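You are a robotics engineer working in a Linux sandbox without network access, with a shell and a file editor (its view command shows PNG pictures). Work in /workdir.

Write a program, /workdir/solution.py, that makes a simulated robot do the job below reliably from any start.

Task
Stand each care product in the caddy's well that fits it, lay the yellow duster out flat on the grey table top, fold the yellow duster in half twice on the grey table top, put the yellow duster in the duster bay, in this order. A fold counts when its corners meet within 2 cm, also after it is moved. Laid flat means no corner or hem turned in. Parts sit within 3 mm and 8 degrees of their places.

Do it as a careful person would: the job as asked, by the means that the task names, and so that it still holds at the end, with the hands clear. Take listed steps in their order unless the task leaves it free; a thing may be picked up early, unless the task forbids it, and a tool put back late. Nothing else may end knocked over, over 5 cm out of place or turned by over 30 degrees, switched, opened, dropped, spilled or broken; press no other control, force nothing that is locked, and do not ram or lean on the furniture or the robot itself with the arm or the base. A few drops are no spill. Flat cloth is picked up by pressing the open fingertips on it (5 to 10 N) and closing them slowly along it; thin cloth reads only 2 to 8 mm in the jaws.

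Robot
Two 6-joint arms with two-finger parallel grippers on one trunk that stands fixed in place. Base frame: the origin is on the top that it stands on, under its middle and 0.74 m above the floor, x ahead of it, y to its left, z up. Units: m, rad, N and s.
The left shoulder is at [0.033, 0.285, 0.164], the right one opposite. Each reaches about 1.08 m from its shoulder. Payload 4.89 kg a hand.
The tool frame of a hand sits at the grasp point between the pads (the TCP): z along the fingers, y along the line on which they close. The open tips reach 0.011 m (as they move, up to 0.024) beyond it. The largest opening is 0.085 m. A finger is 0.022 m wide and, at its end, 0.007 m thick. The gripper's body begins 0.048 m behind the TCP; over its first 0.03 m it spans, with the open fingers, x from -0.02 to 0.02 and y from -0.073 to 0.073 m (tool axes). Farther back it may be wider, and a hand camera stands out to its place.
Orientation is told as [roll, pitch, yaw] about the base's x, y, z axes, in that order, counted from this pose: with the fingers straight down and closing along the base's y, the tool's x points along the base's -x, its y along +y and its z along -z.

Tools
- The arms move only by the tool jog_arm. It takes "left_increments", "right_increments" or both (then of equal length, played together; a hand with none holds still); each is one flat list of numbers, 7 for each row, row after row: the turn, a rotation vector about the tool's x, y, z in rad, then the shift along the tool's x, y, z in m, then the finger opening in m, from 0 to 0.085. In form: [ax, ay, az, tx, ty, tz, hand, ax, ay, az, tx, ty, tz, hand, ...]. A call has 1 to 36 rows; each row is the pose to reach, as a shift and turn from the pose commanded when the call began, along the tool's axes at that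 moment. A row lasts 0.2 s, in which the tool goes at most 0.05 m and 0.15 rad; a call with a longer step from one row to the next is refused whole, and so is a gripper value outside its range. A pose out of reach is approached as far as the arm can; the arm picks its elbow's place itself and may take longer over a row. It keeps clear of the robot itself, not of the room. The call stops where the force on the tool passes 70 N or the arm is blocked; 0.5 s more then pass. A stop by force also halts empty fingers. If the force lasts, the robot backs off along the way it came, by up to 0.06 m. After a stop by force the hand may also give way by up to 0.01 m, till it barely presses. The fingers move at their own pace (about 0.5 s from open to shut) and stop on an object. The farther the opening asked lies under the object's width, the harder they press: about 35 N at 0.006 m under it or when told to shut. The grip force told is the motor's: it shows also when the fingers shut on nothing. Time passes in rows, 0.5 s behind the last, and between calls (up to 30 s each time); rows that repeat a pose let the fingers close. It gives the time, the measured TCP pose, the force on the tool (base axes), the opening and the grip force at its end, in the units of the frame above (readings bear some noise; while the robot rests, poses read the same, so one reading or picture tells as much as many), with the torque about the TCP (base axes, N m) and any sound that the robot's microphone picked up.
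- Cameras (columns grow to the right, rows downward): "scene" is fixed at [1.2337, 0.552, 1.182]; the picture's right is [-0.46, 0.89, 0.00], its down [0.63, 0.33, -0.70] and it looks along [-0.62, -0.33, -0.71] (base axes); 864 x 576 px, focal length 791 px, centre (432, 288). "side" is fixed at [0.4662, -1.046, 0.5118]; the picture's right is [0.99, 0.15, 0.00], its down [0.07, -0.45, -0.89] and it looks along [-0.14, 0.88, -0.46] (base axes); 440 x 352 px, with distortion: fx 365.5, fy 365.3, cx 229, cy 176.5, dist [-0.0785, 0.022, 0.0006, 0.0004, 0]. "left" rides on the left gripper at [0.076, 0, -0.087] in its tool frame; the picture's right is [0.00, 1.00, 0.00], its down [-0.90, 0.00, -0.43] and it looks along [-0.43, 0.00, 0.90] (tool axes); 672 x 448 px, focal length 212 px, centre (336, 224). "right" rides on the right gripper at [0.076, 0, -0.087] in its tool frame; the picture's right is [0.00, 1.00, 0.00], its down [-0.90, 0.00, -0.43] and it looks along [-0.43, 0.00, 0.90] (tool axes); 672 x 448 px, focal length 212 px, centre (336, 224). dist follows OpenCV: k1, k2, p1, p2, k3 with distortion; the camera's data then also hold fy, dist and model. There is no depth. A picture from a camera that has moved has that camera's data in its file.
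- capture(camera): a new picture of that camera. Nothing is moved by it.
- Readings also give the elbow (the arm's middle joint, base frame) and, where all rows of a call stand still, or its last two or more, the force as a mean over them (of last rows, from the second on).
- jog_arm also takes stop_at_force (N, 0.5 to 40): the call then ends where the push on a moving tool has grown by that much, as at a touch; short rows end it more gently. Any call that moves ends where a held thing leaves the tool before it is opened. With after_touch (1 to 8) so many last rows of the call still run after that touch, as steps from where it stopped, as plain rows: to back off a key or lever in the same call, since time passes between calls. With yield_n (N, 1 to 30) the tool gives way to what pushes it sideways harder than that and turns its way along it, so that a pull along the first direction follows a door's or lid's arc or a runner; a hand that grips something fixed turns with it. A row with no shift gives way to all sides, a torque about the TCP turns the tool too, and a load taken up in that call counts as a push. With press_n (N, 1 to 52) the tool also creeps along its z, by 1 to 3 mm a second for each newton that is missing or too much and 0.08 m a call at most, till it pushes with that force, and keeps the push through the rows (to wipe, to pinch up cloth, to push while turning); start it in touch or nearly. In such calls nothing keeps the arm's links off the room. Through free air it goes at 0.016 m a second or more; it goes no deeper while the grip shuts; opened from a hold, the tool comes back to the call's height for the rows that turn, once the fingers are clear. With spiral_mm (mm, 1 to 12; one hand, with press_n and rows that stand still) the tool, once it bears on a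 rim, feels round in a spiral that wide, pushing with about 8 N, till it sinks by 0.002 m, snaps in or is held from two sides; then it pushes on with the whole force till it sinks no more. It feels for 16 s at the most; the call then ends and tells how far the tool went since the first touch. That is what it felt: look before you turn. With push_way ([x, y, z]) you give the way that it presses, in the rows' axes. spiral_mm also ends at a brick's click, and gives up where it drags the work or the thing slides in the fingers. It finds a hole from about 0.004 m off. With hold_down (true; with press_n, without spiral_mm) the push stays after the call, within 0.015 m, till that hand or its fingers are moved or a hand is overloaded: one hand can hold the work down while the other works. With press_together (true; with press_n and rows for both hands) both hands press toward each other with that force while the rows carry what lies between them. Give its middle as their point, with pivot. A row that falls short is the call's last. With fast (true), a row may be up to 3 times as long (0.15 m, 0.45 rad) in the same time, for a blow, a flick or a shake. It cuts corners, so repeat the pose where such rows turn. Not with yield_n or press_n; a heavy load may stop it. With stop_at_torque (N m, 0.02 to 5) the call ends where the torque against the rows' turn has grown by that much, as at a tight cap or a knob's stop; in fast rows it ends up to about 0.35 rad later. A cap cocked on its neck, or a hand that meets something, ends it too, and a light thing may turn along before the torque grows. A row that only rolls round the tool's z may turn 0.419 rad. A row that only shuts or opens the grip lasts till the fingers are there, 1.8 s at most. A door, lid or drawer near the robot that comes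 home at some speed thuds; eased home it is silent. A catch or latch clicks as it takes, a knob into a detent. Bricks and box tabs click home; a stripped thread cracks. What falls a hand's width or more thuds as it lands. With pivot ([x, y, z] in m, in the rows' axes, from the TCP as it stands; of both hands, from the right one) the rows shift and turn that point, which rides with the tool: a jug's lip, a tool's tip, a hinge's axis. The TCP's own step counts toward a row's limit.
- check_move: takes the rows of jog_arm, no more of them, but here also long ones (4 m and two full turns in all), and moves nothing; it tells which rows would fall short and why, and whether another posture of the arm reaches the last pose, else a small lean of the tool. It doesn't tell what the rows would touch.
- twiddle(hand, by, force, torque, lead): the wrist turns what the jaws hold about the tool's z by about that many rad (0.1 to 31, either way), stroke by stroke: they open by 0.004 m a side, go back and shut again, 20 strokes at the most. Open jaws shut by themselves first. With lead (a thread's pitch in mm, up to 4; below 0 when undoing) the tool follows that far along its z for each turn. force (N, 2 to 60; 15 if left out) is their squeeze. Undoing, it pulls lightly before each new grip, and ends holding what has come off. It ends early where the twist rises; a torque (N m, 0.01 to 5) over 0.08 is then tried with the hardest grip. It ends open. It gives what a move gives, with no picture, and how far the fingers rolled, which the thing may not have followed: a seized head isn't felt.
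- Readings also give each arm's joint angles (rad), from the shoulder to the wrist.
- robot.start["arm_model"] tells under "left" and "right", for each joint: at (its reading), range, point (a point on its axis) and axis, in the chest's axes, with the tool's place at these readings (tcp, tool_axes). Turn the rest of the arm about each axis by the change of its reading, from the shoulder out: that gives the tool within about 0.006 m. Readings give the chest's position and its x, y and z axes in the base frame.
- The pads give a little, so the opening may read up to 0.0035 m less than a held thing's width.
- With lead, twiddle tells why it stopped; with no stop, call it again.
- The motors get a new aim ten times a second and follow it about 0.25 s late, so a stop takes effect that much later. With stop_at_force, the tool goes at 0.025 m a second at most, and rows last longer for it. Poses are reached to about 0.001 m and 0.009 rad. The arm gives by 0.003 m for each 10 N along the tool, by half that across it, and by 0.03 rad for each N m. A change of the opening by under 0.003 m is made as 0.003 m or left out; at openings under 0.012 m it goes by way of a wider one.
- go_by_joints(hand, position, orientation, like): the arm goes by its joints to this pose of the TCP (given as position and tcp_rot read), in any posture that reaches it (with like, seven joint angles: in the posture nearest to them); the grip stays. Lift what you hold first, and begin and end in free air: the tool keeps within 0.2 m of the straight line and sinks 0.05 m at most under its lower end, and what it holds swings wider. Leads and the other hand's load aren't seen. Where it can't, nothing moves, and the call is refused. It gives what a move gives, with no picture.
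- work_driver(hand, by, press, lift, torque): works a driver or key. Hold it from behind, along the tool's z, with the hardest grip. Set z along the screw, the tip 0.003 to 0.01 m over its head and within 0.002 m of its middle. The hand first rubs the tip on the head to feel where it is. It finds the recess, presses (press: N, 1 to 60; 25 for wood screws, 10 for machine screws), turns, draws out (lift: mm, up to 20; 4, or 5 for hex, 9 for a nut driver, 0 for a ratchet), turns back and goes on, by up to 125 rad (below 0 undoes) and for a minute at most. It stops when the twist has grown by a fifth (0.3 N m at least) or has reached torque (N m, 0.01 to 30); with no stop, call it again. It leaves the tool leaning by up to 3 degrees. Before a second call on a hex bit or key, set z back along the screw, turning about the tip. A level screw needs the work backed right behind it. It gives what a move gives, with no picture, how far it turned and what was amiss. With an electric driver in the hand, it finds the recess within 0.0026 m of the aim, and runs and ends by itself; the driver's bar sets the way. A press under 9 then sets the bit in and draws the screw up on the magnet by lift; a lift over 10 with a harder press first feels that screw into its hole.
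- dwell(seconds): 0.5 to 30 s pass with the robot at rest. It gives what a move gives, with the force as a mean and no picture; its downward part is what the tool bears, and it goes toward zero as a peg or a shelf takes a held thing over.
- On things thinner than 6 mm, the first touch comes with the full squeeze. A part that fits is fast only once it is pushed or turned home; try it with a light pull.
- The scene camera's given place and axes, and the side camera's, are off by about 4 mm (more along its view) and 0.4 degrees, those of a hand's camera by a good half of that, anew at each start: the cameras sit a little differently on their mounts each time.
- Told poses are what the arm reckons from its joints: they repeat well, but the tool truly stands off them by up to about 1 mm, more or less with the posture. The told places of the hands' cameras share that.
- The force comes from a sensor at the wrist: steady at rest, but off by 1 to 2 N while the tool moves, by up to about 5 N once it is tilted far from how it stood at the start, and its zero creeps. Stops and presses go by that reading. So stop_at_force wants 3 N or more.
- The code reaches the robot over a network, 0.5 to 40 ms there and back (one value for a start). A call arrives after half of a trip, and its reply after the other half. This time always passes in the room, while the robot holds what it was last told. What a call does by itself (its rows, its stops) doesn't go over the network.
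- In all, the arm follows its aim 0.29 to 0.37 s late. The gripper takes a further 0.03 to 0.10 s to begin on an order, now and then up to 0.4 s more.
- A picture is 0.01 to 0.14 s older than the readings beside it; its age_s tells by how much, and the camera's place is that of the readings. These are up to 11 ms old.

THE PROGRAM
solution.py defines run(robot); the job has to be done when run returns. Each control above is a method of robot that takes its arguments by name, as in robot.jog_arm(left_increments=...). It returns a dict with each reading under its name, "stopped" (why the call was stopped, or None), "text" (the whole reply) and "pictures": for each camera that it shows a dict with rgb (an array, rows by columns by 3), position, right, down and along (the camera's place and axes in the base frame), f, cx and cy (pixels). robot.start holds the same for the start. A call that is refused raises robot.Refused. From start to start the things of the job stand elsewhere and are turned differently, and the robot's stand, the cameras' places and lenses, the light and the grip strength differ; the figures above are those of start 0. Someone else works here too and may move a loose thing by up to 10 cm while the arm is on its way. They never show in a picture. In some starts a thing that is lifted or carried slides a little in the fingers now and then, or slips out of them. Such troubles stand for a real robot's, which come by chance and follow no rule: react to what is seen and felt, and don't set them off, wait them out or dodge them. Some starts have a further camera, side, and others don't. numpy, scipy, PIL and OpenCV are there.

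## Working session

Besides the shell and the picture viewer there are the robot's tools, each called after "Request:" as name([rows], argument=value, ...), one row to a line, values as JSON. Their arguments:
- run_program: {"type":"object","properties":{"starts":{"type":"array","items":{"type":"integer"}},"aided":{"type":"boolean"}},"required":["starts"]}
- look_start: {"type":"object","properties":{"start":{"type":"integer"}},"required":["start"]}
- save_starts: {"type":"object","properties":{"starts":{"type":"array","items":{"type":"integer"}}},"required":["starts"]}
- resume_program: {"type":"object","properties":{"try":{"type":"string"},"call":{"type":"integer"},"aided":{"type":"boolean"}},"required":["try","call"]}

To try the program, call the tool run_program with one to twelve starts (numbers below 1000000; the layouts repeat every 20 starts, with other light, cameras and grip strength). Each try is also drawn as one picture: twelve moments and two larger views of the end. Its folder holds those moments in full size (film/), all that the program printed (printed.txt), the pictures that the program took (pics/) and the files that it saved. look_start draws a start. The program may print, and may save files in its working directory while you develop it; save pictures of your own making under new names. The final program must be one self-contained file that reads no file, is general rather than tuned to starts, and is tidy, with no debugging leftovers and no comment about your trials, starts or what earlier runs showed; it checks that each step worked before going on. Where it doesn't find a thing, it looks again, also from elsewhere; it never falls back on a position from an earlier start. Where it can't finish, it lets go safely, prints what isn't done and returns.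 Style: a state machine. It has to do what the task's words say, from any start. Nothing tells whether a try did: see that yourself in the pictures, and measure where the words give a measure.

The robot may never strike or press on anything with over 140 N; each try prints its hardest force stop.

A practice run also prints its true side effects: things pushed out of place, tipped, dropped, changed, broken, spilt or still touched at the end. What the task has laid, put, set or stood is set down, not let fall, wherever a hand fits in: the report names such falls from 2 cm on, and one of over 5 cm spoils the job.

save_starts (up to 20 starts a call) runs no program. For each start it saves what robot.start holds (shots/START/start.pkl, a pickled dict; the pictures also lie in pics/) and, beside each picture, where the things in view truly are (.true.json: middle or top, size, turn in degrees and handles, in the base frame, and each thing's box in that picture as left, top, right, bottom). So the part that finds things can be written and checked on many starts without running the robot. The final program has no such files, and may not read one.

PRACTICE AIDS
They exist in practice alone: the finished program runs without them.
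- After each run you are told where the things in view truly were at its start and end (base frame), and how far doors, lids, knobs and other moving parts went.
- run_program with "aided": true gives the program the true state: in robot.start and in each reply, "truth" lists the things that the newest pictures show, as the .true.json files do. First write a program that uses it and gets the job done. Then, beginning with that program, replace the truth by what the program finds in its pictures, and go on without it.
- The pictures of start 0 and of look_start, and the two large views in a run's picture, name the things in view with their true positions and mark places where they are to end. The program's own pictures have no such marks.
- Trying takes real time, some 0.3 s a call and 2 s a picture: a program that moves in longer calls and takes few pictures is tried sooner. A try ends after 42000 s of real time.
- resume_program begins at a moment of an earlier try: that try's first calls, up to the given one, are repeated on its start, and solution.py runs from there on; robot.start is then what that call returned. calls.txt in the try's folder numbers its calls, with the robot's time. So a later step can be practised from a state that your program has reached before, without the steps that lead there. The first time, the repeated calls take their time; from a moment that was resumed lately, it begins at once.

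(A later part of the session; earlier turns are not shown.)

```bash
cd /workdir && cat src/00_head.py src/55_pinch.py
```

```text
"""Stand seven care products in their wells, then spread, fold and stow a duster.

The job is a state machine (class Job, at the end). Below it lie a model of the
two arms, a motion layer, and the picture analysis for caddy, products and cloth.

A pose is the array [x, y, z, yaw, pitch, roll] of a hand's grasp point in the
base frame. Its yaw is not wrapped: it stays within half a turn of the arm's
heading, so that a straight line between two poses never winds up the wrist.
"""
import itertools
import math
import time
from collections import Counter, deque
from dataclasses import dataclass, replace
from enum import Enum, auto
from functools import cached_property

import cv2
import numpy as np
from scipy import ndimage
from scipy.spatial.transform import Rotation

HANDS = ("left", "right")
OTHER = {"left": "right", "right": "left"}
UP, AHEAD = np.array([0.0, 0.0, 1.0]), np.array([1.0, 0.0])
OPEN = 0.085


class Trouble(Exception):
    """A step has not worked; the state machine decides how to go on."""


def norm(v):
    return np.linalg.norm(v, axis=-1)


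def unit(v):
    v = np.asarray(v, float)
    return v / np.maximum(norm(v), 1e-9)[..., None]


def dot(a, b):
    return (a * b).sum(-1)


def wrap(angle, period=2 * math.pi):
    return (angle + period / 2) % period - period / 2


def bearing(v):
    v = np.asarray(v)
    return np.arctan2(v[..., 1], v[..., 0])


def direction(angle):
    return np.stack([np.cos(angle), np.sin(angle)], -1)


def across(v):
    """The plane vector v turned left by a right angle."""
    return np.stack([-v[..., 1], v[..., 0]], -1)


def at_height(xy, z):
    xy = np.asarray(xy, float)[..., :2]
    return np.concatenate([xy, np.broadcast_to(z, xy.shape[:-1])[..., None]], -1)


# ---------------------------------------------------------------- planning how to carry cloth

PINCH_FORCE, HOVER, TIP = 7.0, 0.07, tip_length(0.0)
SWEEP, FLAP, INSET = 0.05, 0.012, 0.017
SKIM, LANDED, HEM_LANDED = 0.11, 0.004, 0.016
WIDEST_HOLD, LIFTED = 0.315, 6
SMOOTH_FORCE, CLOTH_MARGIN, LINK_MARGIN = 5.0, 0.026, 0.02
OVERHANGS, EDGE_GAP, EDGE_BOW, LET_GO = (0.021, 0.021, 0.017), 0.005, 0.85, 0.018
END_INSET, ARCH, END_LANDED, LAST_BOW = 0.022, 0.125, 0.009, 0.45
SLIDE_SPAN, TRAIL = 0.08, 0.1
SLIDE_SPOTS = ([(0.04, 0.105), (0.04, -0.105)], [(0.04, 0.0), (SIDE - 0.035, 0.0)], [(0.045, 0.0)])


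@dataclass
class Pinch:
    """Two fingers sweep cloth up along the line `inward` and meet at `place`.

    At a hem the inner finger stands still, elsewhere both move. The hand leans to the left
    of that line by `lean`. The way lists the fingertips' stations as (x, y, z, turn, bow):
    the turn counts from the pinch, and the bow tilts the hand away from the cloth.
    """
    place: np.ndarray
    inward: np.ndarray
    opening: float = SWEEP
    at_hem: bool = True
    lean: float = 0.0
    force: float = PINCH_FORCE
    way: np.ndarray = None

    @classmethod
    def of_hem(cls, point, inward, opening=SWEEP):
        return cls(point + (opening + FLAP) * inward, inward, opening)

    @property
    def outward(self):
        """The direction away from the cloth at the end of the way."""
        return -turned(self.inward, self.way[-1, 3])

    def posed(self, stations, yaw, tips=TIP):
        side = np.sign(math.sin(yaw - bearing(self.inward)))
        bows, leans = np.broadcast_arrays(stations[:, 4], self.lean)
        angles = Rotation.from_euler("XY", side * np.column_stack([-bows, leans])).as_euler("ZYX")
        poses = np.column_stack([stations[:, :3], angles])
        poses[:, 3] += yaw + stations[:, 3]
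        poses[:, 2] += 0.011 * np.abs(np.sin(leans) * np.cos(bows)) + 0.007 * np.abs(np.sin(bows))
        poses[:, :3] -= tips * tool_axes(poses)[..., 2]
        return poses

    def approach(self):
        """The stations above the cloth, on it and closed."""
        first = self.place - self.at_hem * self.inward * self.opening / 2
        return [[*first, HOVER, 0, 0], [*first, 0, 0, 0], [*self.place, 0, 0, 0]]

    def poses(self, arm, flipped):
        """The hand's poses for the approach and along the way."""
        yaw = bearing(self.inward) + (math.pi if flipped else -math.pi) / 2
        poses = self.posed(np.vstack([self.approach(), self.way]), yaw)
        poses[:, 3] += arm.unwound(poses[0])[3] - poses[0, 3]
        return poses

    def checked(self, poses):
        """The poses at which the arm must have room, and its opening there."""
        stroked = moved(poses[-1], 0.035 * self.at_hem * self.outward)
        return np.linspace(poses, [*poses[1:], stroked], 3, axis=1)[:, 1:], self.opening

    def sweep(self, poses):
        """The rows and openings that close the fingers with both tips down."""
        steps = max(8, round(self.opening / 0.008))
        openings = np.interp(np.arange(-1, steps + 2), (0, steps), (self.opening, 0.0))
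        stations = np.array([[*self.place - self.at_hem * self.inward * opening / 2, 0.003, 0, 0] for opening in openings])
        return self.posed(stations, poses[1, 3], np.array([[tip_length(opening)] for opening in openings])), openings


class EdgeGrip(Pinch):
    """A bowed hand takes cloth by its faces where it stands out over the table's edge.

    TRACK tells for each row of the closing (row, opening, how far out from `place`, height) of the lower
    fingertip. For an end that droops, it comes up from below before the upper finger shuts on it.
    """
    TRACK = np.array([(0, 0.078, 0.002, -0.046), (3, 0.052, 0.007, -0.023), (6, 0.025, 0.002, 0.0),
                      (7, 0.019, 0.0, 0.0), (10, 0.0, 0.0, 0.0), (12, 0.0, 0.0, 0.0)])

    @classmethod
    def at(cls, place, inward, lean=0.0):
        return cls(place, inward, cls.TRACK[0, 1], lean=lean)

    def middles(self, rows):
        """The openings at these rows, and the points between the fingertips."""
        openings, outward, heights = (np.interp(rows, self.TRACK[:, 0], column) for column in self.TRACK.T[1:])
        inward = openings / 2 * math.cos(EDGE_BOW) - outward
        return openings, at_height(self.place + np.outer(inward, self.inward), heights + openings / 2 * math.sin(EDGE_BOW))

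    def approach(self):
        first, last = self.middles(self.TRACK[[0, -1], 0])[1]
        above = first + 0.075 * at_height(-math.sin(EDGE_BOW) * self.inward, math.cos(EDGE_BOW))
        return [[*point, 0, EDGE_BOW] for point in (above, first, last)]

    def checked(self, poses):
        return np.delete(poses, 1, 0), LET_GO

    def sweep(self, poses):
        openings, middles = self.middles(np.arange(self.TRACK[-1, 0] + 1))
        shifts = middles - middles[-1] + np.outer([TIP - tip_length(o) for o in openings], tool_axes(poses[2])[:, 2])
        return [moved(poses[2], shift) for shift in shifts], openings


class FoldGrip(EdgeGrip):
    """For a fold that stands out, the upper fingertip comes straight down, so that it drags no layer."""
    TRACK = np.array([(0, 0.052, 0.031, -0.012), (4, 0.025, 0.014, -0.011), (6, 0.015, 0.007, -0.008),
                      (8, 0.006, 0.001, -0.003), (9, 0.0, -0.001, -0.001), (11, 0.0, -0.001, -0.001)])


def turned(v, angle):
    return v * math.cos(angle) + across(v) * math.sin(angle)


def middle_of(pinches):
    return np.mean([pinch.place for pinch in pinches], 0)


def with_way(pinches, stations, stretch=0.0):
    """The pinches, led as a pair whose middle passes these stations; the stretch is told for each or for all."""
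    led = []
    for pinch in pinches:
        offset = pinch.place - middle_of(pinches)
        way = [[*(turned(offset + unit(offset) * more / 2, turn) + (x, y)), z, turn, bow]
               for (x, y, z, turn, bow), more in zip(stations, np.broadcast_to(stretch, len(stations)))]
        led.append(replace(pinch, way=np.array(way)))
    return led


def laying_way(pinches, turn, heading, end, length, run):
    """Stations that lift cloth of this length clear, let its lower hem skim the table, and lay it out."""
    middle, start, top = middle_of(pinches), end - run * heading, length + 0.04
    return [[*middle, min(0.09, length - 0.03), 0, 0],
            [*(middle + start) / 2, max(0.5 * top + 0.09, min(top, 0.2)), turn / 2, 0],
            [*start, top, turn, 0],
            [*start + 0.01 * heading, length + 0.015, turn, 0],
            [*start + SKIM * heading, length - 0.025, turn, 0],
            [*end, HEM_LANDED, turn, 0]]


def trailing_way(start, outward, heading, end, height, floor):
    """Stations that draw cloth along a curve, so low that most of it lies on what it passes over and trails behind."""
    first, last = start - TRAIL * outward, end - TRAIL * heading
    guides = np.array([first, first + 0.02 * outward, last - 0.75 * norm(last - first) * heading, last])
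    share = np.linspace(0, 1, 201)[:, None] ** 2
    tail = sum(math.comb(3, k) * share ** k * (1 - share) ** (3 - k) * guide for k, guide in enumerate(guides))
    headings = unit(np.vstack([outward, tail[2:] - tail[:-2], heading]))
    lead = tail + TRAIL * headings
    gone = np.concatenate([[0], np.cumsum(norm(np.diff(lead, axis=0)))])
    turns = np.unwrap(bearing(headings))
    heights = np.minimum.reduce([0.02 + 0.5 * gone, floor + LANDED + 0.8 * (gone[-1] - gone), np.full(len(gone), height)])
    bows = np.interp(gone, (0, 0.15), (EDGE_BOW, 0.0))
    chosen = np.searchsorted(gone, np.linspace(0, gone[-1], 16)).clip(max=len(gone) - 1)
    return np.column_stack([lead, heights, turns - turns[0], bows])[chosen]


def ways_to_pinch(hands, hand, pinch, things):
    """The (cost, gap, arm's balls, pinch, poses) that carry out a pinch with a hand; it leans only where it must."""
    arm, found = hands.arm[hand], []
    for extra, flipped in itertools.product((0.0,) if pinch.lean else (0.0, -0.35, 0.35), (False, True)):
        if extra and any(way[3].lean == pinch.lean for way in found):
            break
        leaning = replace(pinch, lean=pinch.lean + extra)
        poses = leaning.poses(arm, flipped)
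        body = arm.body(*leaning.checked(poses))
        gap = min(own_gap(body).min() - CLOTH_MARGIN, room_gap(joined(body["fingers"], body["palm"]), things).min(),
                  room_gap(joined(body["wrist"], body["forearm"]), things).min() - LINK_MARGIN)
        if gap > 0 and hands.reachable(hand, poses).all():
            cost = 0.2 * np.abs(poses[:, 3]).mean() + norm(poses[:, :2] - arm.foot[:2]).mean() + 3 * abs(extra)
            found.append((cost, gap, whole(body), leaning, poses))
    return found


def plan_pinches(hands, pinches, things):
    """The (cost, {hand: (pinch, poses)}) that carries out these pinches best, or None."""
    plans = []
    for chosen in itertools.permutations(HANDS, len(pinches)):
        sides = np.diff([pinch.way[-1, 1] for pinch in pinches]) * (1 if chosen[0] == "right" else -1)
        if (sides < -0.1).any():
            continue
        for ways in itertools.product(*(ways_to_pinch(hands, *pair, things) for pair in zip(chosen, pinches))):
            costs, gaps, balls, led, poses = zip(*ways)
            idle = OTHER[chosen[0]]
            other = balls[1] if len(ways) > 1 else whole(hands.body(idle, hands.parked[idle]))
            gap = min(*gaps, ball_gap(balls[0], other).min() - ARMS_MARGIN)
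            if gap > 0:
                plans.append((sum(costs) + 100 * max(0.006 - gap, 0), dict(zip(chosen, zip(led, poses)))))
    return min(plans, key=lambda plan: plan[0], default=None)


def best_plan(hands, options, things):
    """The best plan for one of these (cost, pinches), or None."""
    best_cost, best = np.inf, None
    for cost, pinches in sorted(options, key=lambda option: option[0]):
        if cost + 0.45 * len(pinches) + 0.5 > best_cost:
            break
        plan = plan_pinches(hands, pinches, things)
        if plan and cost + plan[0] < best_cost:
            best_cost, best = cost + plan[0], plan[1]
    return best


class Workspace:
    """The free part of the table beside the caddy, and the ways to lay the duster there."""

    def __init__(self, table, caddy):
        self.caddy, self.front = caddy, table[1, 0]
        self.left = min(caddy.to_base((x, -BLOCK_HALF[1], 0))[1] for x in (-0.06, 0.27))
        self.middle = np.array([self.front - 0.225, min(0.0, self.left - 0.22)])

    def hangs(self, pinch):
        """Ways to lift the duster by one point and lay it out lengthwise."""
        heading = np.array([0.0, -1.0])
        turn = np.clip(wrap(bearing(heading) - bearing(-pinch.inward)), -1.6, 1.6)
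        for x, y, share in itertools.product((0.0, 0.04), (0.0, 0.05), (1.0, 0.5, 0.0)):
            end = np.array([max(self.middle[0] + 0.02, 0.38) + x, max(self.left - 0.61 - y, -0.46)])
            way = laying_way([pinch], share * turn, heading, end, 0.40, 0.50)
            yield 5 * (x + y) + 1 - share, with_way([pinch], way)

    def spreads(self, pinches, bodies, width, slack):
        """Ways to lift the duster by two points and lay it out; it lies towards one of `bodies` from them.

        If it may be slack between them, the hands are free to part once it hangs.
        """
        length, shifts, runs = SIDE - SWEEP - FLAP, (0, -0.04, 0.03, -0.09, -0.14), (0.36, 0.33, 0.29)
        parting = max(WIDEST_HOLD - norm(pinches[1].place - pinches[0].place), 0.0) * slack
        middle = np.minimum(self.middle, (1.0, self.left - 0.06 - width / 2))
        for y, run, sign, body in itertools.product(shifts, runs, (-1, 1), bodies):
            heading = np.array([sign, 0.0])
            turn = wrap(bearing(heading) - bearing(-body))
            if abs(turn) < 2.1:
                way = laying_way(pinches, turn, heading, middle + (0, y) + (length - SIDE / 2) * heading, length, run)
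                stretch = np.repeat([0.003, max(parting, 0.003)], 3)
                yield 8 * abs(y) + 15 * (0.36 - run) + 0.5 * abs(turn), with_way(pinches, way, stretch)

    def smoothings(self, points, outward, pull, apart):
        """Ways to press shut fingers on two points of a hem and draw them outward, and each aside by its `apart`."""
        along = unit(points[1] - points[0])
        for share, inward in itertools.product((1.0, 0.6), (-outward, along)):
            ends = points + share * (pull * outward + np.outer(apart * (-1, 1), along))
            if ends[:, 0].max() < self.front - 0.01:
                yield 5 * (1 - share) + abs(inward @ along), [
                    Pinch(point, inward, 0.0, False, force=SMOOTH_FORCE, way=np.array([[*end, 0, 0, 0]]))
                    for point, end in zip(points, ends)]

    def slides(self, ends, inward, folds):
        """The way to press open fingertips on the duster and slide it until this side stands out over the edge."""
        spots = np.array(SLIDE_SPOTS[folds])
        pinches = [Pinch(ends.mean(0) + depth * inward + aside * across(inward), across(inward), SLIDE_SPAN, False)
                   for depth, aside in spots]
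        y = min((0.0, -0.015, 0.02)[folds], self.left - (0.2, 0.15, 0.15)[folds])
        start, end = middle_of(pinches), np.array([self.front + OVERHANGS[folds] - spots[:, 0].mean(), y])
        turn = wrap(-bearing(-inward))
        turned_at = end - (0.025 * abs(turn), 0)
        way = [[*start + share ** 2 * (turned_at - start), 0, share * turn, 0] for share in np.arange(1, 7) / 6]
        return abs(turn), with_way(pinches, way + [[*end, 0, turn, 0]])

    def at_edge(self, points, inward):
        """Where lines from these points into the cloth come to the table's edge."""
        return points + np.multiply.outer((self.front + EDGE_GAP - points[..., 0]) / inward[0], inward)

    def fold_overs(self, ends, others):
        """Ways to take the end that stands out over the edge by both corners, and lay it on the other end."""
        line, inward = unit(others[1] - others[0]), unit((others - ends).sum(0))
        ends, others = (pair + END_INSET * np.outer((1, -1), line) for pair in (ends, others))
        holds = self.at_edge(ends, inward)
        depths = SIDE + 0.006 - norm(holds - others)
        goals = others - np.outer(depths, inward)
        start, end, turn = holds.mean(0), goals.mean(0), wrap(bearing(goals[1] - goals[0]) - bearing(holds[1] - holds[0]))
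        shares = np.array([0.04, 0.12, 0.25, 0.37, 0.5, 0.63, 0.75, 0.88, 1.0])
        way = np.column_stack([start + np.outer(shares, end - start), END_LANDED + ARCH * np.sin(math.pi * shares),
                               turn * shares, np.interp(shares, (0.04, 0.5, 0.88), (EDGE_BOW, 0.0, -LAST_BOW))])
        for bow, apart, both in itertools.product((0.0, 0.15, 0.3, LAST_BOW), (0.1, 0.22, 0.34), np.arange(-2, 3) * 0.12):
            grips = [EdgeGrip.at(hold, inward, side * apart + both) for hold, side in zip(holds, (1, -1))]
            stations = np.maximum(way, [-np.inf] * 4 + [-bow])
            if depths.min() > 0.007:
                yield 6 * apart + 5 * abs(both) + 8 * (LAST_BOW - bow), with_way(grips, stations)

    def stows(self, point, inward):
        """Ways to take the duster by the middle of the fold that stands out, and draw it into the bay."""
        hold, heading = self.at_edge(point, inward), self.caddy.axes[:2, 1]
        end = self.caddy.to_base((*BAY_MIDDLE, 0))[:2] + (SIDE / 4 + 0.004 - norm(point - hold)) * heading
        way = trailing_way(hold, -inward, heading, end, WALL_TOP + 0.025, BAY_FLOOR + 0.003)
        for bow, lean in itertools.product((0.45, 0.3, 0.15, 0.0), (0.0, -0.5, 0.5)):
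            stations = np.maximum(way, [-np.inf] * 4 + [bow])
            yield 10 * (0.45 - bow) + 5 * abs(lean), with_way([FoldGrip.at(hold, inward, lean)], stations)
```

```bash
cd /workdir && cat src/30_motion.py src/44_outline.py
```

```text
# ---------------------------------------------------------------- moving

ROWS_PER_CALL, ROW_SHIFT, ROW_TURN = 36, 0.045, 0.135
OWN_MARGIN, ARMS_MARGIN = 0.012, 0.02
GIVE_PER_NEWTON = 0.0003
PARKING = {"left": make_pose([[0.50, 0.50, 0.40]]),
           "right": make_pose([[0.50, -0.50, 0.40], [0.53, -0.42, 0.40], [0.56, -0.34, 0.40], [0.58, -0.26, 0.40]])}


def row_count(a, b, step=ROW_SHIFT):
    turn = Rotation.from_matrix(tool_axes(a).T @ tool_axes(b)).magnitude()
    turn = max(turn, norm(b[3:] - a[3:]))
    return max(1, math.ceil(norm(b[:3] - a[:3]) / step - 1e-6), math.ceil(turn / ROW_TURN))


def traced(poses, step=ROW_SHIFT):
    """All rows along straight lines through these poses, the first included."""
    lines = [np.linspace(a, b, row_count(a, b, step) + 1)[1:] for a, b in zip(poses, poses[1:])]
    return np.concatenate([np.asarray(poses[:1], float)] + lines)


class Hands:
    """Drives the two hands and keeps track of what they were told."""

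    def __init__(self, robot):
        self.robot = robot
        self.arm = {hand: Arm(robot.start, hand) for hand in HANDS}
        self.reading = dict(robot.start)
        self.aim = {hand: self.pose(hand) for hand in HANDS}
        self.opening = {hand: min(self.width(hand), OPEN) for hand in HANDS}
        self.parked = {hand: PARKING[hand][0] for hand in HANDS}
        self.load = dict.fromkeys(HANDS)
        self.out_of_reach = []

    def pose(self, hand):
        roll, pitch, yaw = self.reading[f"{hand}_tcp_rot"]
        return self.arm[hand].unwound(make_pose(self.reading[f"{hand}_position"], yaw, pitch, roll))

    def width(self, hand):
        return self.reading[f"{hand}_width"]

    def body(self, hand, pose=None):
        return self.arm[hand].body(self.aim[hand] if pose is None else pose, self.opening[hand])

    def call(self, name, **arguments):
        try:
            reply = getattr(self.robot, name)(**arguments)
        except self.robot.Refused as refusal:
            raise Trouble(f"{name} was refused: {refusal}") from refusal
        self.reading.update(reply)
        return reply

    def increments(self, hand, poses, openings):
        axes = tool_axes(self.aim[hand])
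        turns = Rotation.from_matrix(axes.T @ tool_axes(poses)).as_rotvec()
        shifts = (poses[:, :3] - self.aim[hand][:3]) @ axes
        return np.column_stack([turns, shifts, np.clip(openings, 0, OPEN)]).ravel().tolist()

    def play(self, rows, openings=None, **options):
        """Play rows of poses for one hand or both; tells why they stopped, or None."""
        count = len(next(iter(rows.values())))
        openings = {hand: np.broadcast_to((openings or {}).get(hand, self.opening[hand]), count)
                    for hand in rows}
        for first in range(0, count, ROWS_PER_CALL):
            part = slice(first, first + ROWS_PER_CALL)
            lists = {f"{hand}_increments": self.increments(hand, np.asarray(poses[part]), openings[hand][part])
                     for hand, poses in rows.items()}
            stopped = self.call("jog_arm", **lists, **options)["stopped"]
            for hand, poses in rows.items():
                self.aim[hand], self.opening[hand] = np.array(poses[part][-1]), float(openings[hand][part][-1])
                self.follow(hand, 0.0 if stopped or "press_n" in options else 0.006)
                push = options.get("press_n", 0.0) * tool_axes(self.aim[hand]) @ options.get("push_way", UP)
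                self.aim[hand][:3] += GIVE_PER_NEWTON * push
            if stopped:
                return stopped
        return None

    def follow(self, hand, tolerance):
        """Take the aim from the readings where the rows no longer tell it."""
        pose = self.pose(hand)
        if norm(pose[3:] - self.aim[hand][3:]) > 0.03:
            self.aim[hand] = pose
        elif norm(pose[:3] - self.aim[hand][:3]) >= tolerance:
            self.aim[hand][:3] = pose[:3]

    def rows_through(self, paths, step):
        """The rows that go through lists of poses, the hands in step."""
        paths = {hand: [self.aim[hand], *np.reshape(path, (-1, 6))] for hand, path in paths.items()}
        rows = {hand: [] for hand in paths}
        for leg in range(1, max(map(len, paths.values()))):
            ends = {hand: (path[min(leg, len(path)) - 1], path[min(leg, len(path) - 1)])
                    for hand, path in paths.items()}
            count = max(row_count(a, b, step) for a, b in ends.values())
            for hand, (a, b) in ends.items():
                rows[hand] += list(np.linspace(a, b, count + 1)[1:])
        return rows

    def move(self, paths, step=ROW_SHIFT, openings=None, **options):
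        return self.play(self.rows_through(paths, step), openings, **options)

    def go(self, paths, step=ROW_SHIFT, openings=None):
        """A move through free air, which has to arrive."""
        stopped = self.move(paths, step, openings)
        if stopped:
            raise Trouble(stopped)
        for hand, path in paths.items():
            goal = np.reshape(path, (-1, 6))[-1]
            if norm(self.pose(hand)[:3] - goal[:3]) > 0.012 or norm(self.pose(hand)[3:] - goal[3:]) > 0.06:
                self.out_of_reach.append((hand, goal))
                raise Trouble(f"the {hand} hand fell short")

    def grip(self, openings):
        return self.play({hand: [self.aim[hand]] for hand in openings}, openings)

    def open_to(self, openings):
        if any(abs(opening - self.opening[hand]) > 0.002 for hand, opening in openings.items()):
            self.grip(openings)

    def rise(self, height):
        """Draw each hand that is lower straight up to this height."""
        for hand in HANDS:
            if self.aim[hand][2] < height - 0.005:
                self.move({hand: moved(self.aim[hand], z=height)})

    def reachable(self, hand, poses):
        """Which poses are not like one that this hand has fallen short of."""
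        fine = np.ones(poses.shape[:-1], bool)
        for goal in (goal for tried, goal in self.out_of_reach if tried == hand):
            off = poses - goal
            fine &= (norm(off[..., :3]) > 0.04) | (np.abs(off[..., 3]) > 0.45) | (norm(off[..., 4:]) > 0.12)
        return fine

    def gap(self, hand, poses, opening, things, other=None):
        """The room that each pose leaves; below zero it must not be used."""
        body = self.arm[hand].body(poses, opening)
        balls = whole(body)
        gaps = [own_gap(body) - OWN_MARGIN, room_gap(balls, things),
                ball_gap(balls, whole(self.body(OTHER[hand], other))) - ARMS_MARGIN]
        if self.load[hand] is not None:
            gaps.append(room_gap(carried(self.load[hand], poses), things))
        return np.minimum.reduce(gaps)

    def route(self, hand, goal, things, lowest=0.0):
        """The shortest of a few simple ways to a pose that keeps clear, or None."""
        start, ways = self.aim[hand], [[goal]]
        for z in (0.0, 0.16, 0.22, 0.32, 0.42):
            z = max(z, start[2], goal[2], lowest)
            first, last = moved(start, z=z), moved(goal, z=z)
            ways.append([first, last, goal])
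            for x, share in itertools.product((0.36, 0.48), (0.15, 0.5, 0.85)):
                via = first + share * (last - first)
                via[0] = max(via[0], x)
                ways += [[via, goal], [first, via, last, goal]]
        ends = self.gap(hand, np.array([start, goal]), self.opening[hand], things)
        for way in sorted(ways, key=lambda way: len(traced([start] + way))):
            poses = traced([start] + way, 0.02)
            travelled = np.minimum(norm(poses[:, :2] - start[:2]), norm(poses[:, :2] - goal[:2]))
            needed = np.minimum(0.012, min(ends[0], max(ends[1], 0.0)) - 0.001 + 0.3 * travelled)
            if poses[travelled > 0.001, 2].min(initial=1.0) >= lowest - 1e-6:
                if (self.gap(hand, poses, self.opening[hand], things) >= needed).all():
                    return way
        return None

    def travel(self, hand, goal, things, opening=None, lowest=0.0):
        goal = self.arm[hand].unwound(goal)
        way = self.route(hand, goal, things, lowest)
        if way is None:
            self.out_of_reach.append((hand, goal))
            raise Trouble(f"no clear way for the {hand} hand")
        self.go({hand: way}, openings=None if opening is None else {hand: opening})

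    def choose_parking(self, things):
        for hand, poses in PARKING.items():
            gaps = room_gap(whole(self.body(hand, poses)), things)
            self.parked[hand] = poses[np.argmax(np.minimum(gaps, 0.015))]

    def arrange(self, goals, things, openings=None, lowest=0.0):
        """Bring the hands to these poses and park a hand that has none: together if that is clear, else in turn."""
        goals = {hand: self.arm[hand].unwound(goals.get(hand, self.parked[hand])) for hand in HANDS}
        openings = {hand: (openings or {}).get(hand, OPEN) for hand in HANDS}
        count = max(row_count(self.aim[hand], goals[hand], 0.02) for hand in HANDS)
        lines = {hand: np.linspace(self.aim[hand], goals[hand], count + 1) for hand in HANDS}
        gaps = [self.gap(hand, lines[hand], max(openings[hand], self.opening[hand]), things, lines[OTHER[hand]])
                for hand in HANDS]
        if np.min(gaps) > 0.008 and min(line[:, 2].min() for line in lines.values()) >= lowest:
            self.go(goals, openings=openings)
            return
        self.open_to({hand: min(openings[hand], self.opening[hand]) for hand in HANDS})
        waiting = [hand for hand in HANDS if norm(self.aim[hand] - goals[hand]) > 0.005]
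        if len(waiting) == 2 and all(self.route(hand, goals[hand], things, lowest) is None for hand in HANDS):
            for hand in sorted(HANDS, key=lambda hand: self.route(hand, self.parked[hand], things, lowest) is None):
                self.travel(hand, self.parked[hand], things, lowest=lowest)
        waiting.sort(key=lambda hand: (self.route(hand, goals[hand], things, lowest) is None, -goals[hand][2]))
        for hand in waiting:
            self.travel(hand, goals[hand], things, openings[hand], lowest)
        self.open_to(openings)


# ---------------------------------------------------------------- seeing the duster

SIDE = 0.32
MAP_CORNER, MAP_CELL, MAP_SHAPE = np.array([0.0, -0.66]), 0.0015, (440, 880)
MAP = MAP_CORNER + MAP_CELL * np.stack(np.indices(MAP_SHAPE), -1)


def disc(radius):
    size = 2 * round(radius / MAP_CELL) + 1
    return cv2.getStructuringElement(cv2.MORPH_ELLIPSE, (size, size))


@dataclass
class Corner:
    """A corner of an outline with its two edges, as directions and straight lengths."""
    place: np.ndarray
    edges: np.ndarray
    lengths: np.ndarray

    @property
    def angle(self):
        return math.acos(np.clip(self.edges[0] @ self.edges[1], -1, 1))

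    @property
    def inward(self):
        return unit(self.edges.sum(0))


class Outline:
    """The duster's outline on the table, counterclockwise in even steps."""
    STEP = 0.002

    def __init__(self, mask, unseen):
        contour = max(cv2.findContours(np.uint8(mask), cv2.RETR_EXTERNAL, cv2.CHAIN_APPROX_NONE)[0], key=len)
        cells = contour[:, 0, ::-1]
        line = ndimage.gaussian_filter1d(MAP_CORNER + MAP_CELL * cells, 1.0, axis=0, mode="wrap")
        line = np.vstack([line, line[:1]])
        way = np.concatenate([[0], np.cumsum(norm(np.diff(line, axis=0)))])
        steps = np.arange(0, way[-1], self.STEP)
        self.points = np.stack([np.interp(steps, way, line[:, k]) for k in range(2)], -1)
        if dot(across(self.points), np.roll(self.points, -1, 0)).sum() < 0:
            self.points = self.points[::-1]
        self.area = mask.sum() * MAP_CELL ** 2
        self.middle = MAP[mask].mean(0)
        self.cut = cv2.dilate(np.uint8(unseen), disc(0.004))[tuple(cells.T)].mean()
        self.corners = self.find_corners()

    def run(self, index, first, last):
        """The points from first to last (m) along the outline, counted from one of them."""
        steps = np.arange(round(abs(first) / self.STEP), round(abs(last) / self.STEP) + 1)
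        return self.points[(index + int(np.sign(last)) * steps) % len(self.points)]

    def edge(self, index, way):
        """The straight edge that leaves a point: a point on it, its direction and its length."""
        near = self.run(index, 0.008, way * 0.04)
        heading = unit(near[-4:].mean(0) - near[:4].mean(0))
        points = self.run(index, 0.0, way * 1.6 * SIDE)
        chords = unit(points[5:] - points[0])
        bulge = np.tril(np.abs(across(chords) @ (points[5:] - points[0]).T)).max(1)
        bent = np.flatnonzero(bulge > 0.004 + 0.035 * norm(points[5:] - points[0]))
        end = points[5:][bent[0] - 1 if len(bent) else -1]
        return near.mean(0), heading, norm(end - points[0])

    def find_corners(self):
        reach = round(0.016 / self.STEP)
        ahead, behind = (np.roll(self.points, k, 0) - self.points for k in (-reach, reach))
        bend = wrap(bearing(ahead) - bearing(-behind))
        peaks = (bend == ndimage.maximum_filter1d(bend, 2 * reach + 1, mode="wrap")) & (bend > 0.5)
        corners = []
        for index in np.flatnonzero(peaks):
            (a, u, m), (b, v, n) = self.edge(index, 1), self.edge(index, -1)
            place = self.points[index]
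            if abs(across(u) @ v) > 0.5:
                crossing = a + u * (across(b - a) @ v) / (across(u) @ v)
                place = crossing if norm(crossing - place) < 0.006 else place
            corners.append(Corner(place, np.array([u, v]), np.array([m, n])))
        return corners

    def distance(self, points):
        """How far points lie outside the outline."""
        contour = np.float32(self.points)
        return np.array([-cv2.pointPolygonTest(contour, (float(x), float(y)), True) for x, y in points])

    def inward(self, point):
        """The direction from a point of the outline into the cloth."""
        around = direction(np.arange(36) * math.pi / 18)
        return unit(around[self.distance(point + 0.04 * around) < 0].sum(0) + 0.01 * (self.middle - point))

    @cached_property
    def frame(self):
        """The corners, counterclockwise, between the four straight lines that follow the outline best."""
        corners = cv2.boxPoints(cv2.minAreaRect(np.float32(self.points))).astype(float)
        if across(corners[1] - corners[0]) @ (corners[2] - corners[1]) < 0:
            corners = corners[::-1]
        normals, offsets = [], []
        for a, b in zip(corners, np.roll(corners, -1, 0)):
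            along, inside = np.array([unit(b - a), across(unit(b - a))]) @ (self.points - (a + b) / 2).T
            near = (np.abs(along) < 0.4 * norm(b - a)) & (inside < 0.04)
            slope, offset = np.polyfit(along[near], inside[near], 1) if near.sum() > 20 else (0.0, 0.0)
            normals.append(across(unit(b - a)) - np.clip(slope, -0.3, 0.3) * unit(b - a))
            offsets.append(normals[-1] @ (a + b) / 2 + offset)
        return np.array([np.linalg.solve([normals[i - 1], normals[i]], [offsets[i - 1], offsets[i]]) for i in range(4)])

    @property
    def sides(self):
        return norm(np.roll(self.frame, -1, 0) - self.frame)

    def side_towards(self, way):
        """Both ends of the frame's side that faces this way, and the direction from it into the cloth."""
        ends = np.stack([self.frame, np.roll(self.frame, -1, 0)], 1)
        inwards = across(unit(ends[:, 1] - ends[:, 0]))
        side = np.argmin(inwards @ way)
        return ends[side], inwards[side]

    @property
    def dent(self):
        """How far the cloth falls short of its frame, as it does at a turned-in corner."""
        return self.distance(np.linspace(self.frame, np.roll(self.frame, -1, 0), 20).reshape(-1, 2)).max()


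class TableMap:
    """Finds the duster from above, and remembers the yellow paint marks that it must ignore."""

    def __init__(self):
        self.marks = np.zeros(MAP_SHAPE, bool)

    @staticmethod
    def yellow(picture, caddy, points):
        """Which of these points look like the duster, and which are in view."""
        over_caddy = caddy.footprint(points) < 0.015
        pixels = picture.project(at_height(points, np.where(over_caddy, BAY_FLOOR + 0.004, 0.002)))
        colour = sampled(picture.colour, pixels)
        seen = picture.sees(pixels) & (norm(points - caddy.to_base((-0.02, 0, 0))[:2]) > 0.07)
        return seen & (yellowness(colour) > np.where(over_caddy, 0.38, 0.29)) & (colour[..., 0] > 0.3), seen

    def outline(self, picture, caddy):
        yellow, seen = self.yellow(picture, caddy, MAP)
        yellow = cv2.morphologyEx(np.uint8(yellow), cv2.MORPH_OPEN, disc(0.0015)) > 0
        labels, count = ndimage.label(yellow & ~self.marks)
        sizes = np.bincount(labels.ravel())[1:]
        if not count or sizes.max() * MAP_CELL ** 2 < 0.008:
            return None
        cloth = ndimage.binary_fill_holes(labels == 1 + sizes.argmax())
        apart = seen & (cv2.dilate(np.uint8(cloth), disc(0.02)) == 0) & (caddy.footprint(MAP) > 0.015)
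        self.marks[apart] = cv2.dilate(np.uint8(yellow & apart), disc(0.003))[apart] > 0
        cloth |= yellow & self.marks & (cv2.morphologyEx(np.uint8(cloth), cv2.MORPH_CLOSE, disc(0.12)) > 0)
        return Outline(cloth, ~seen)
```

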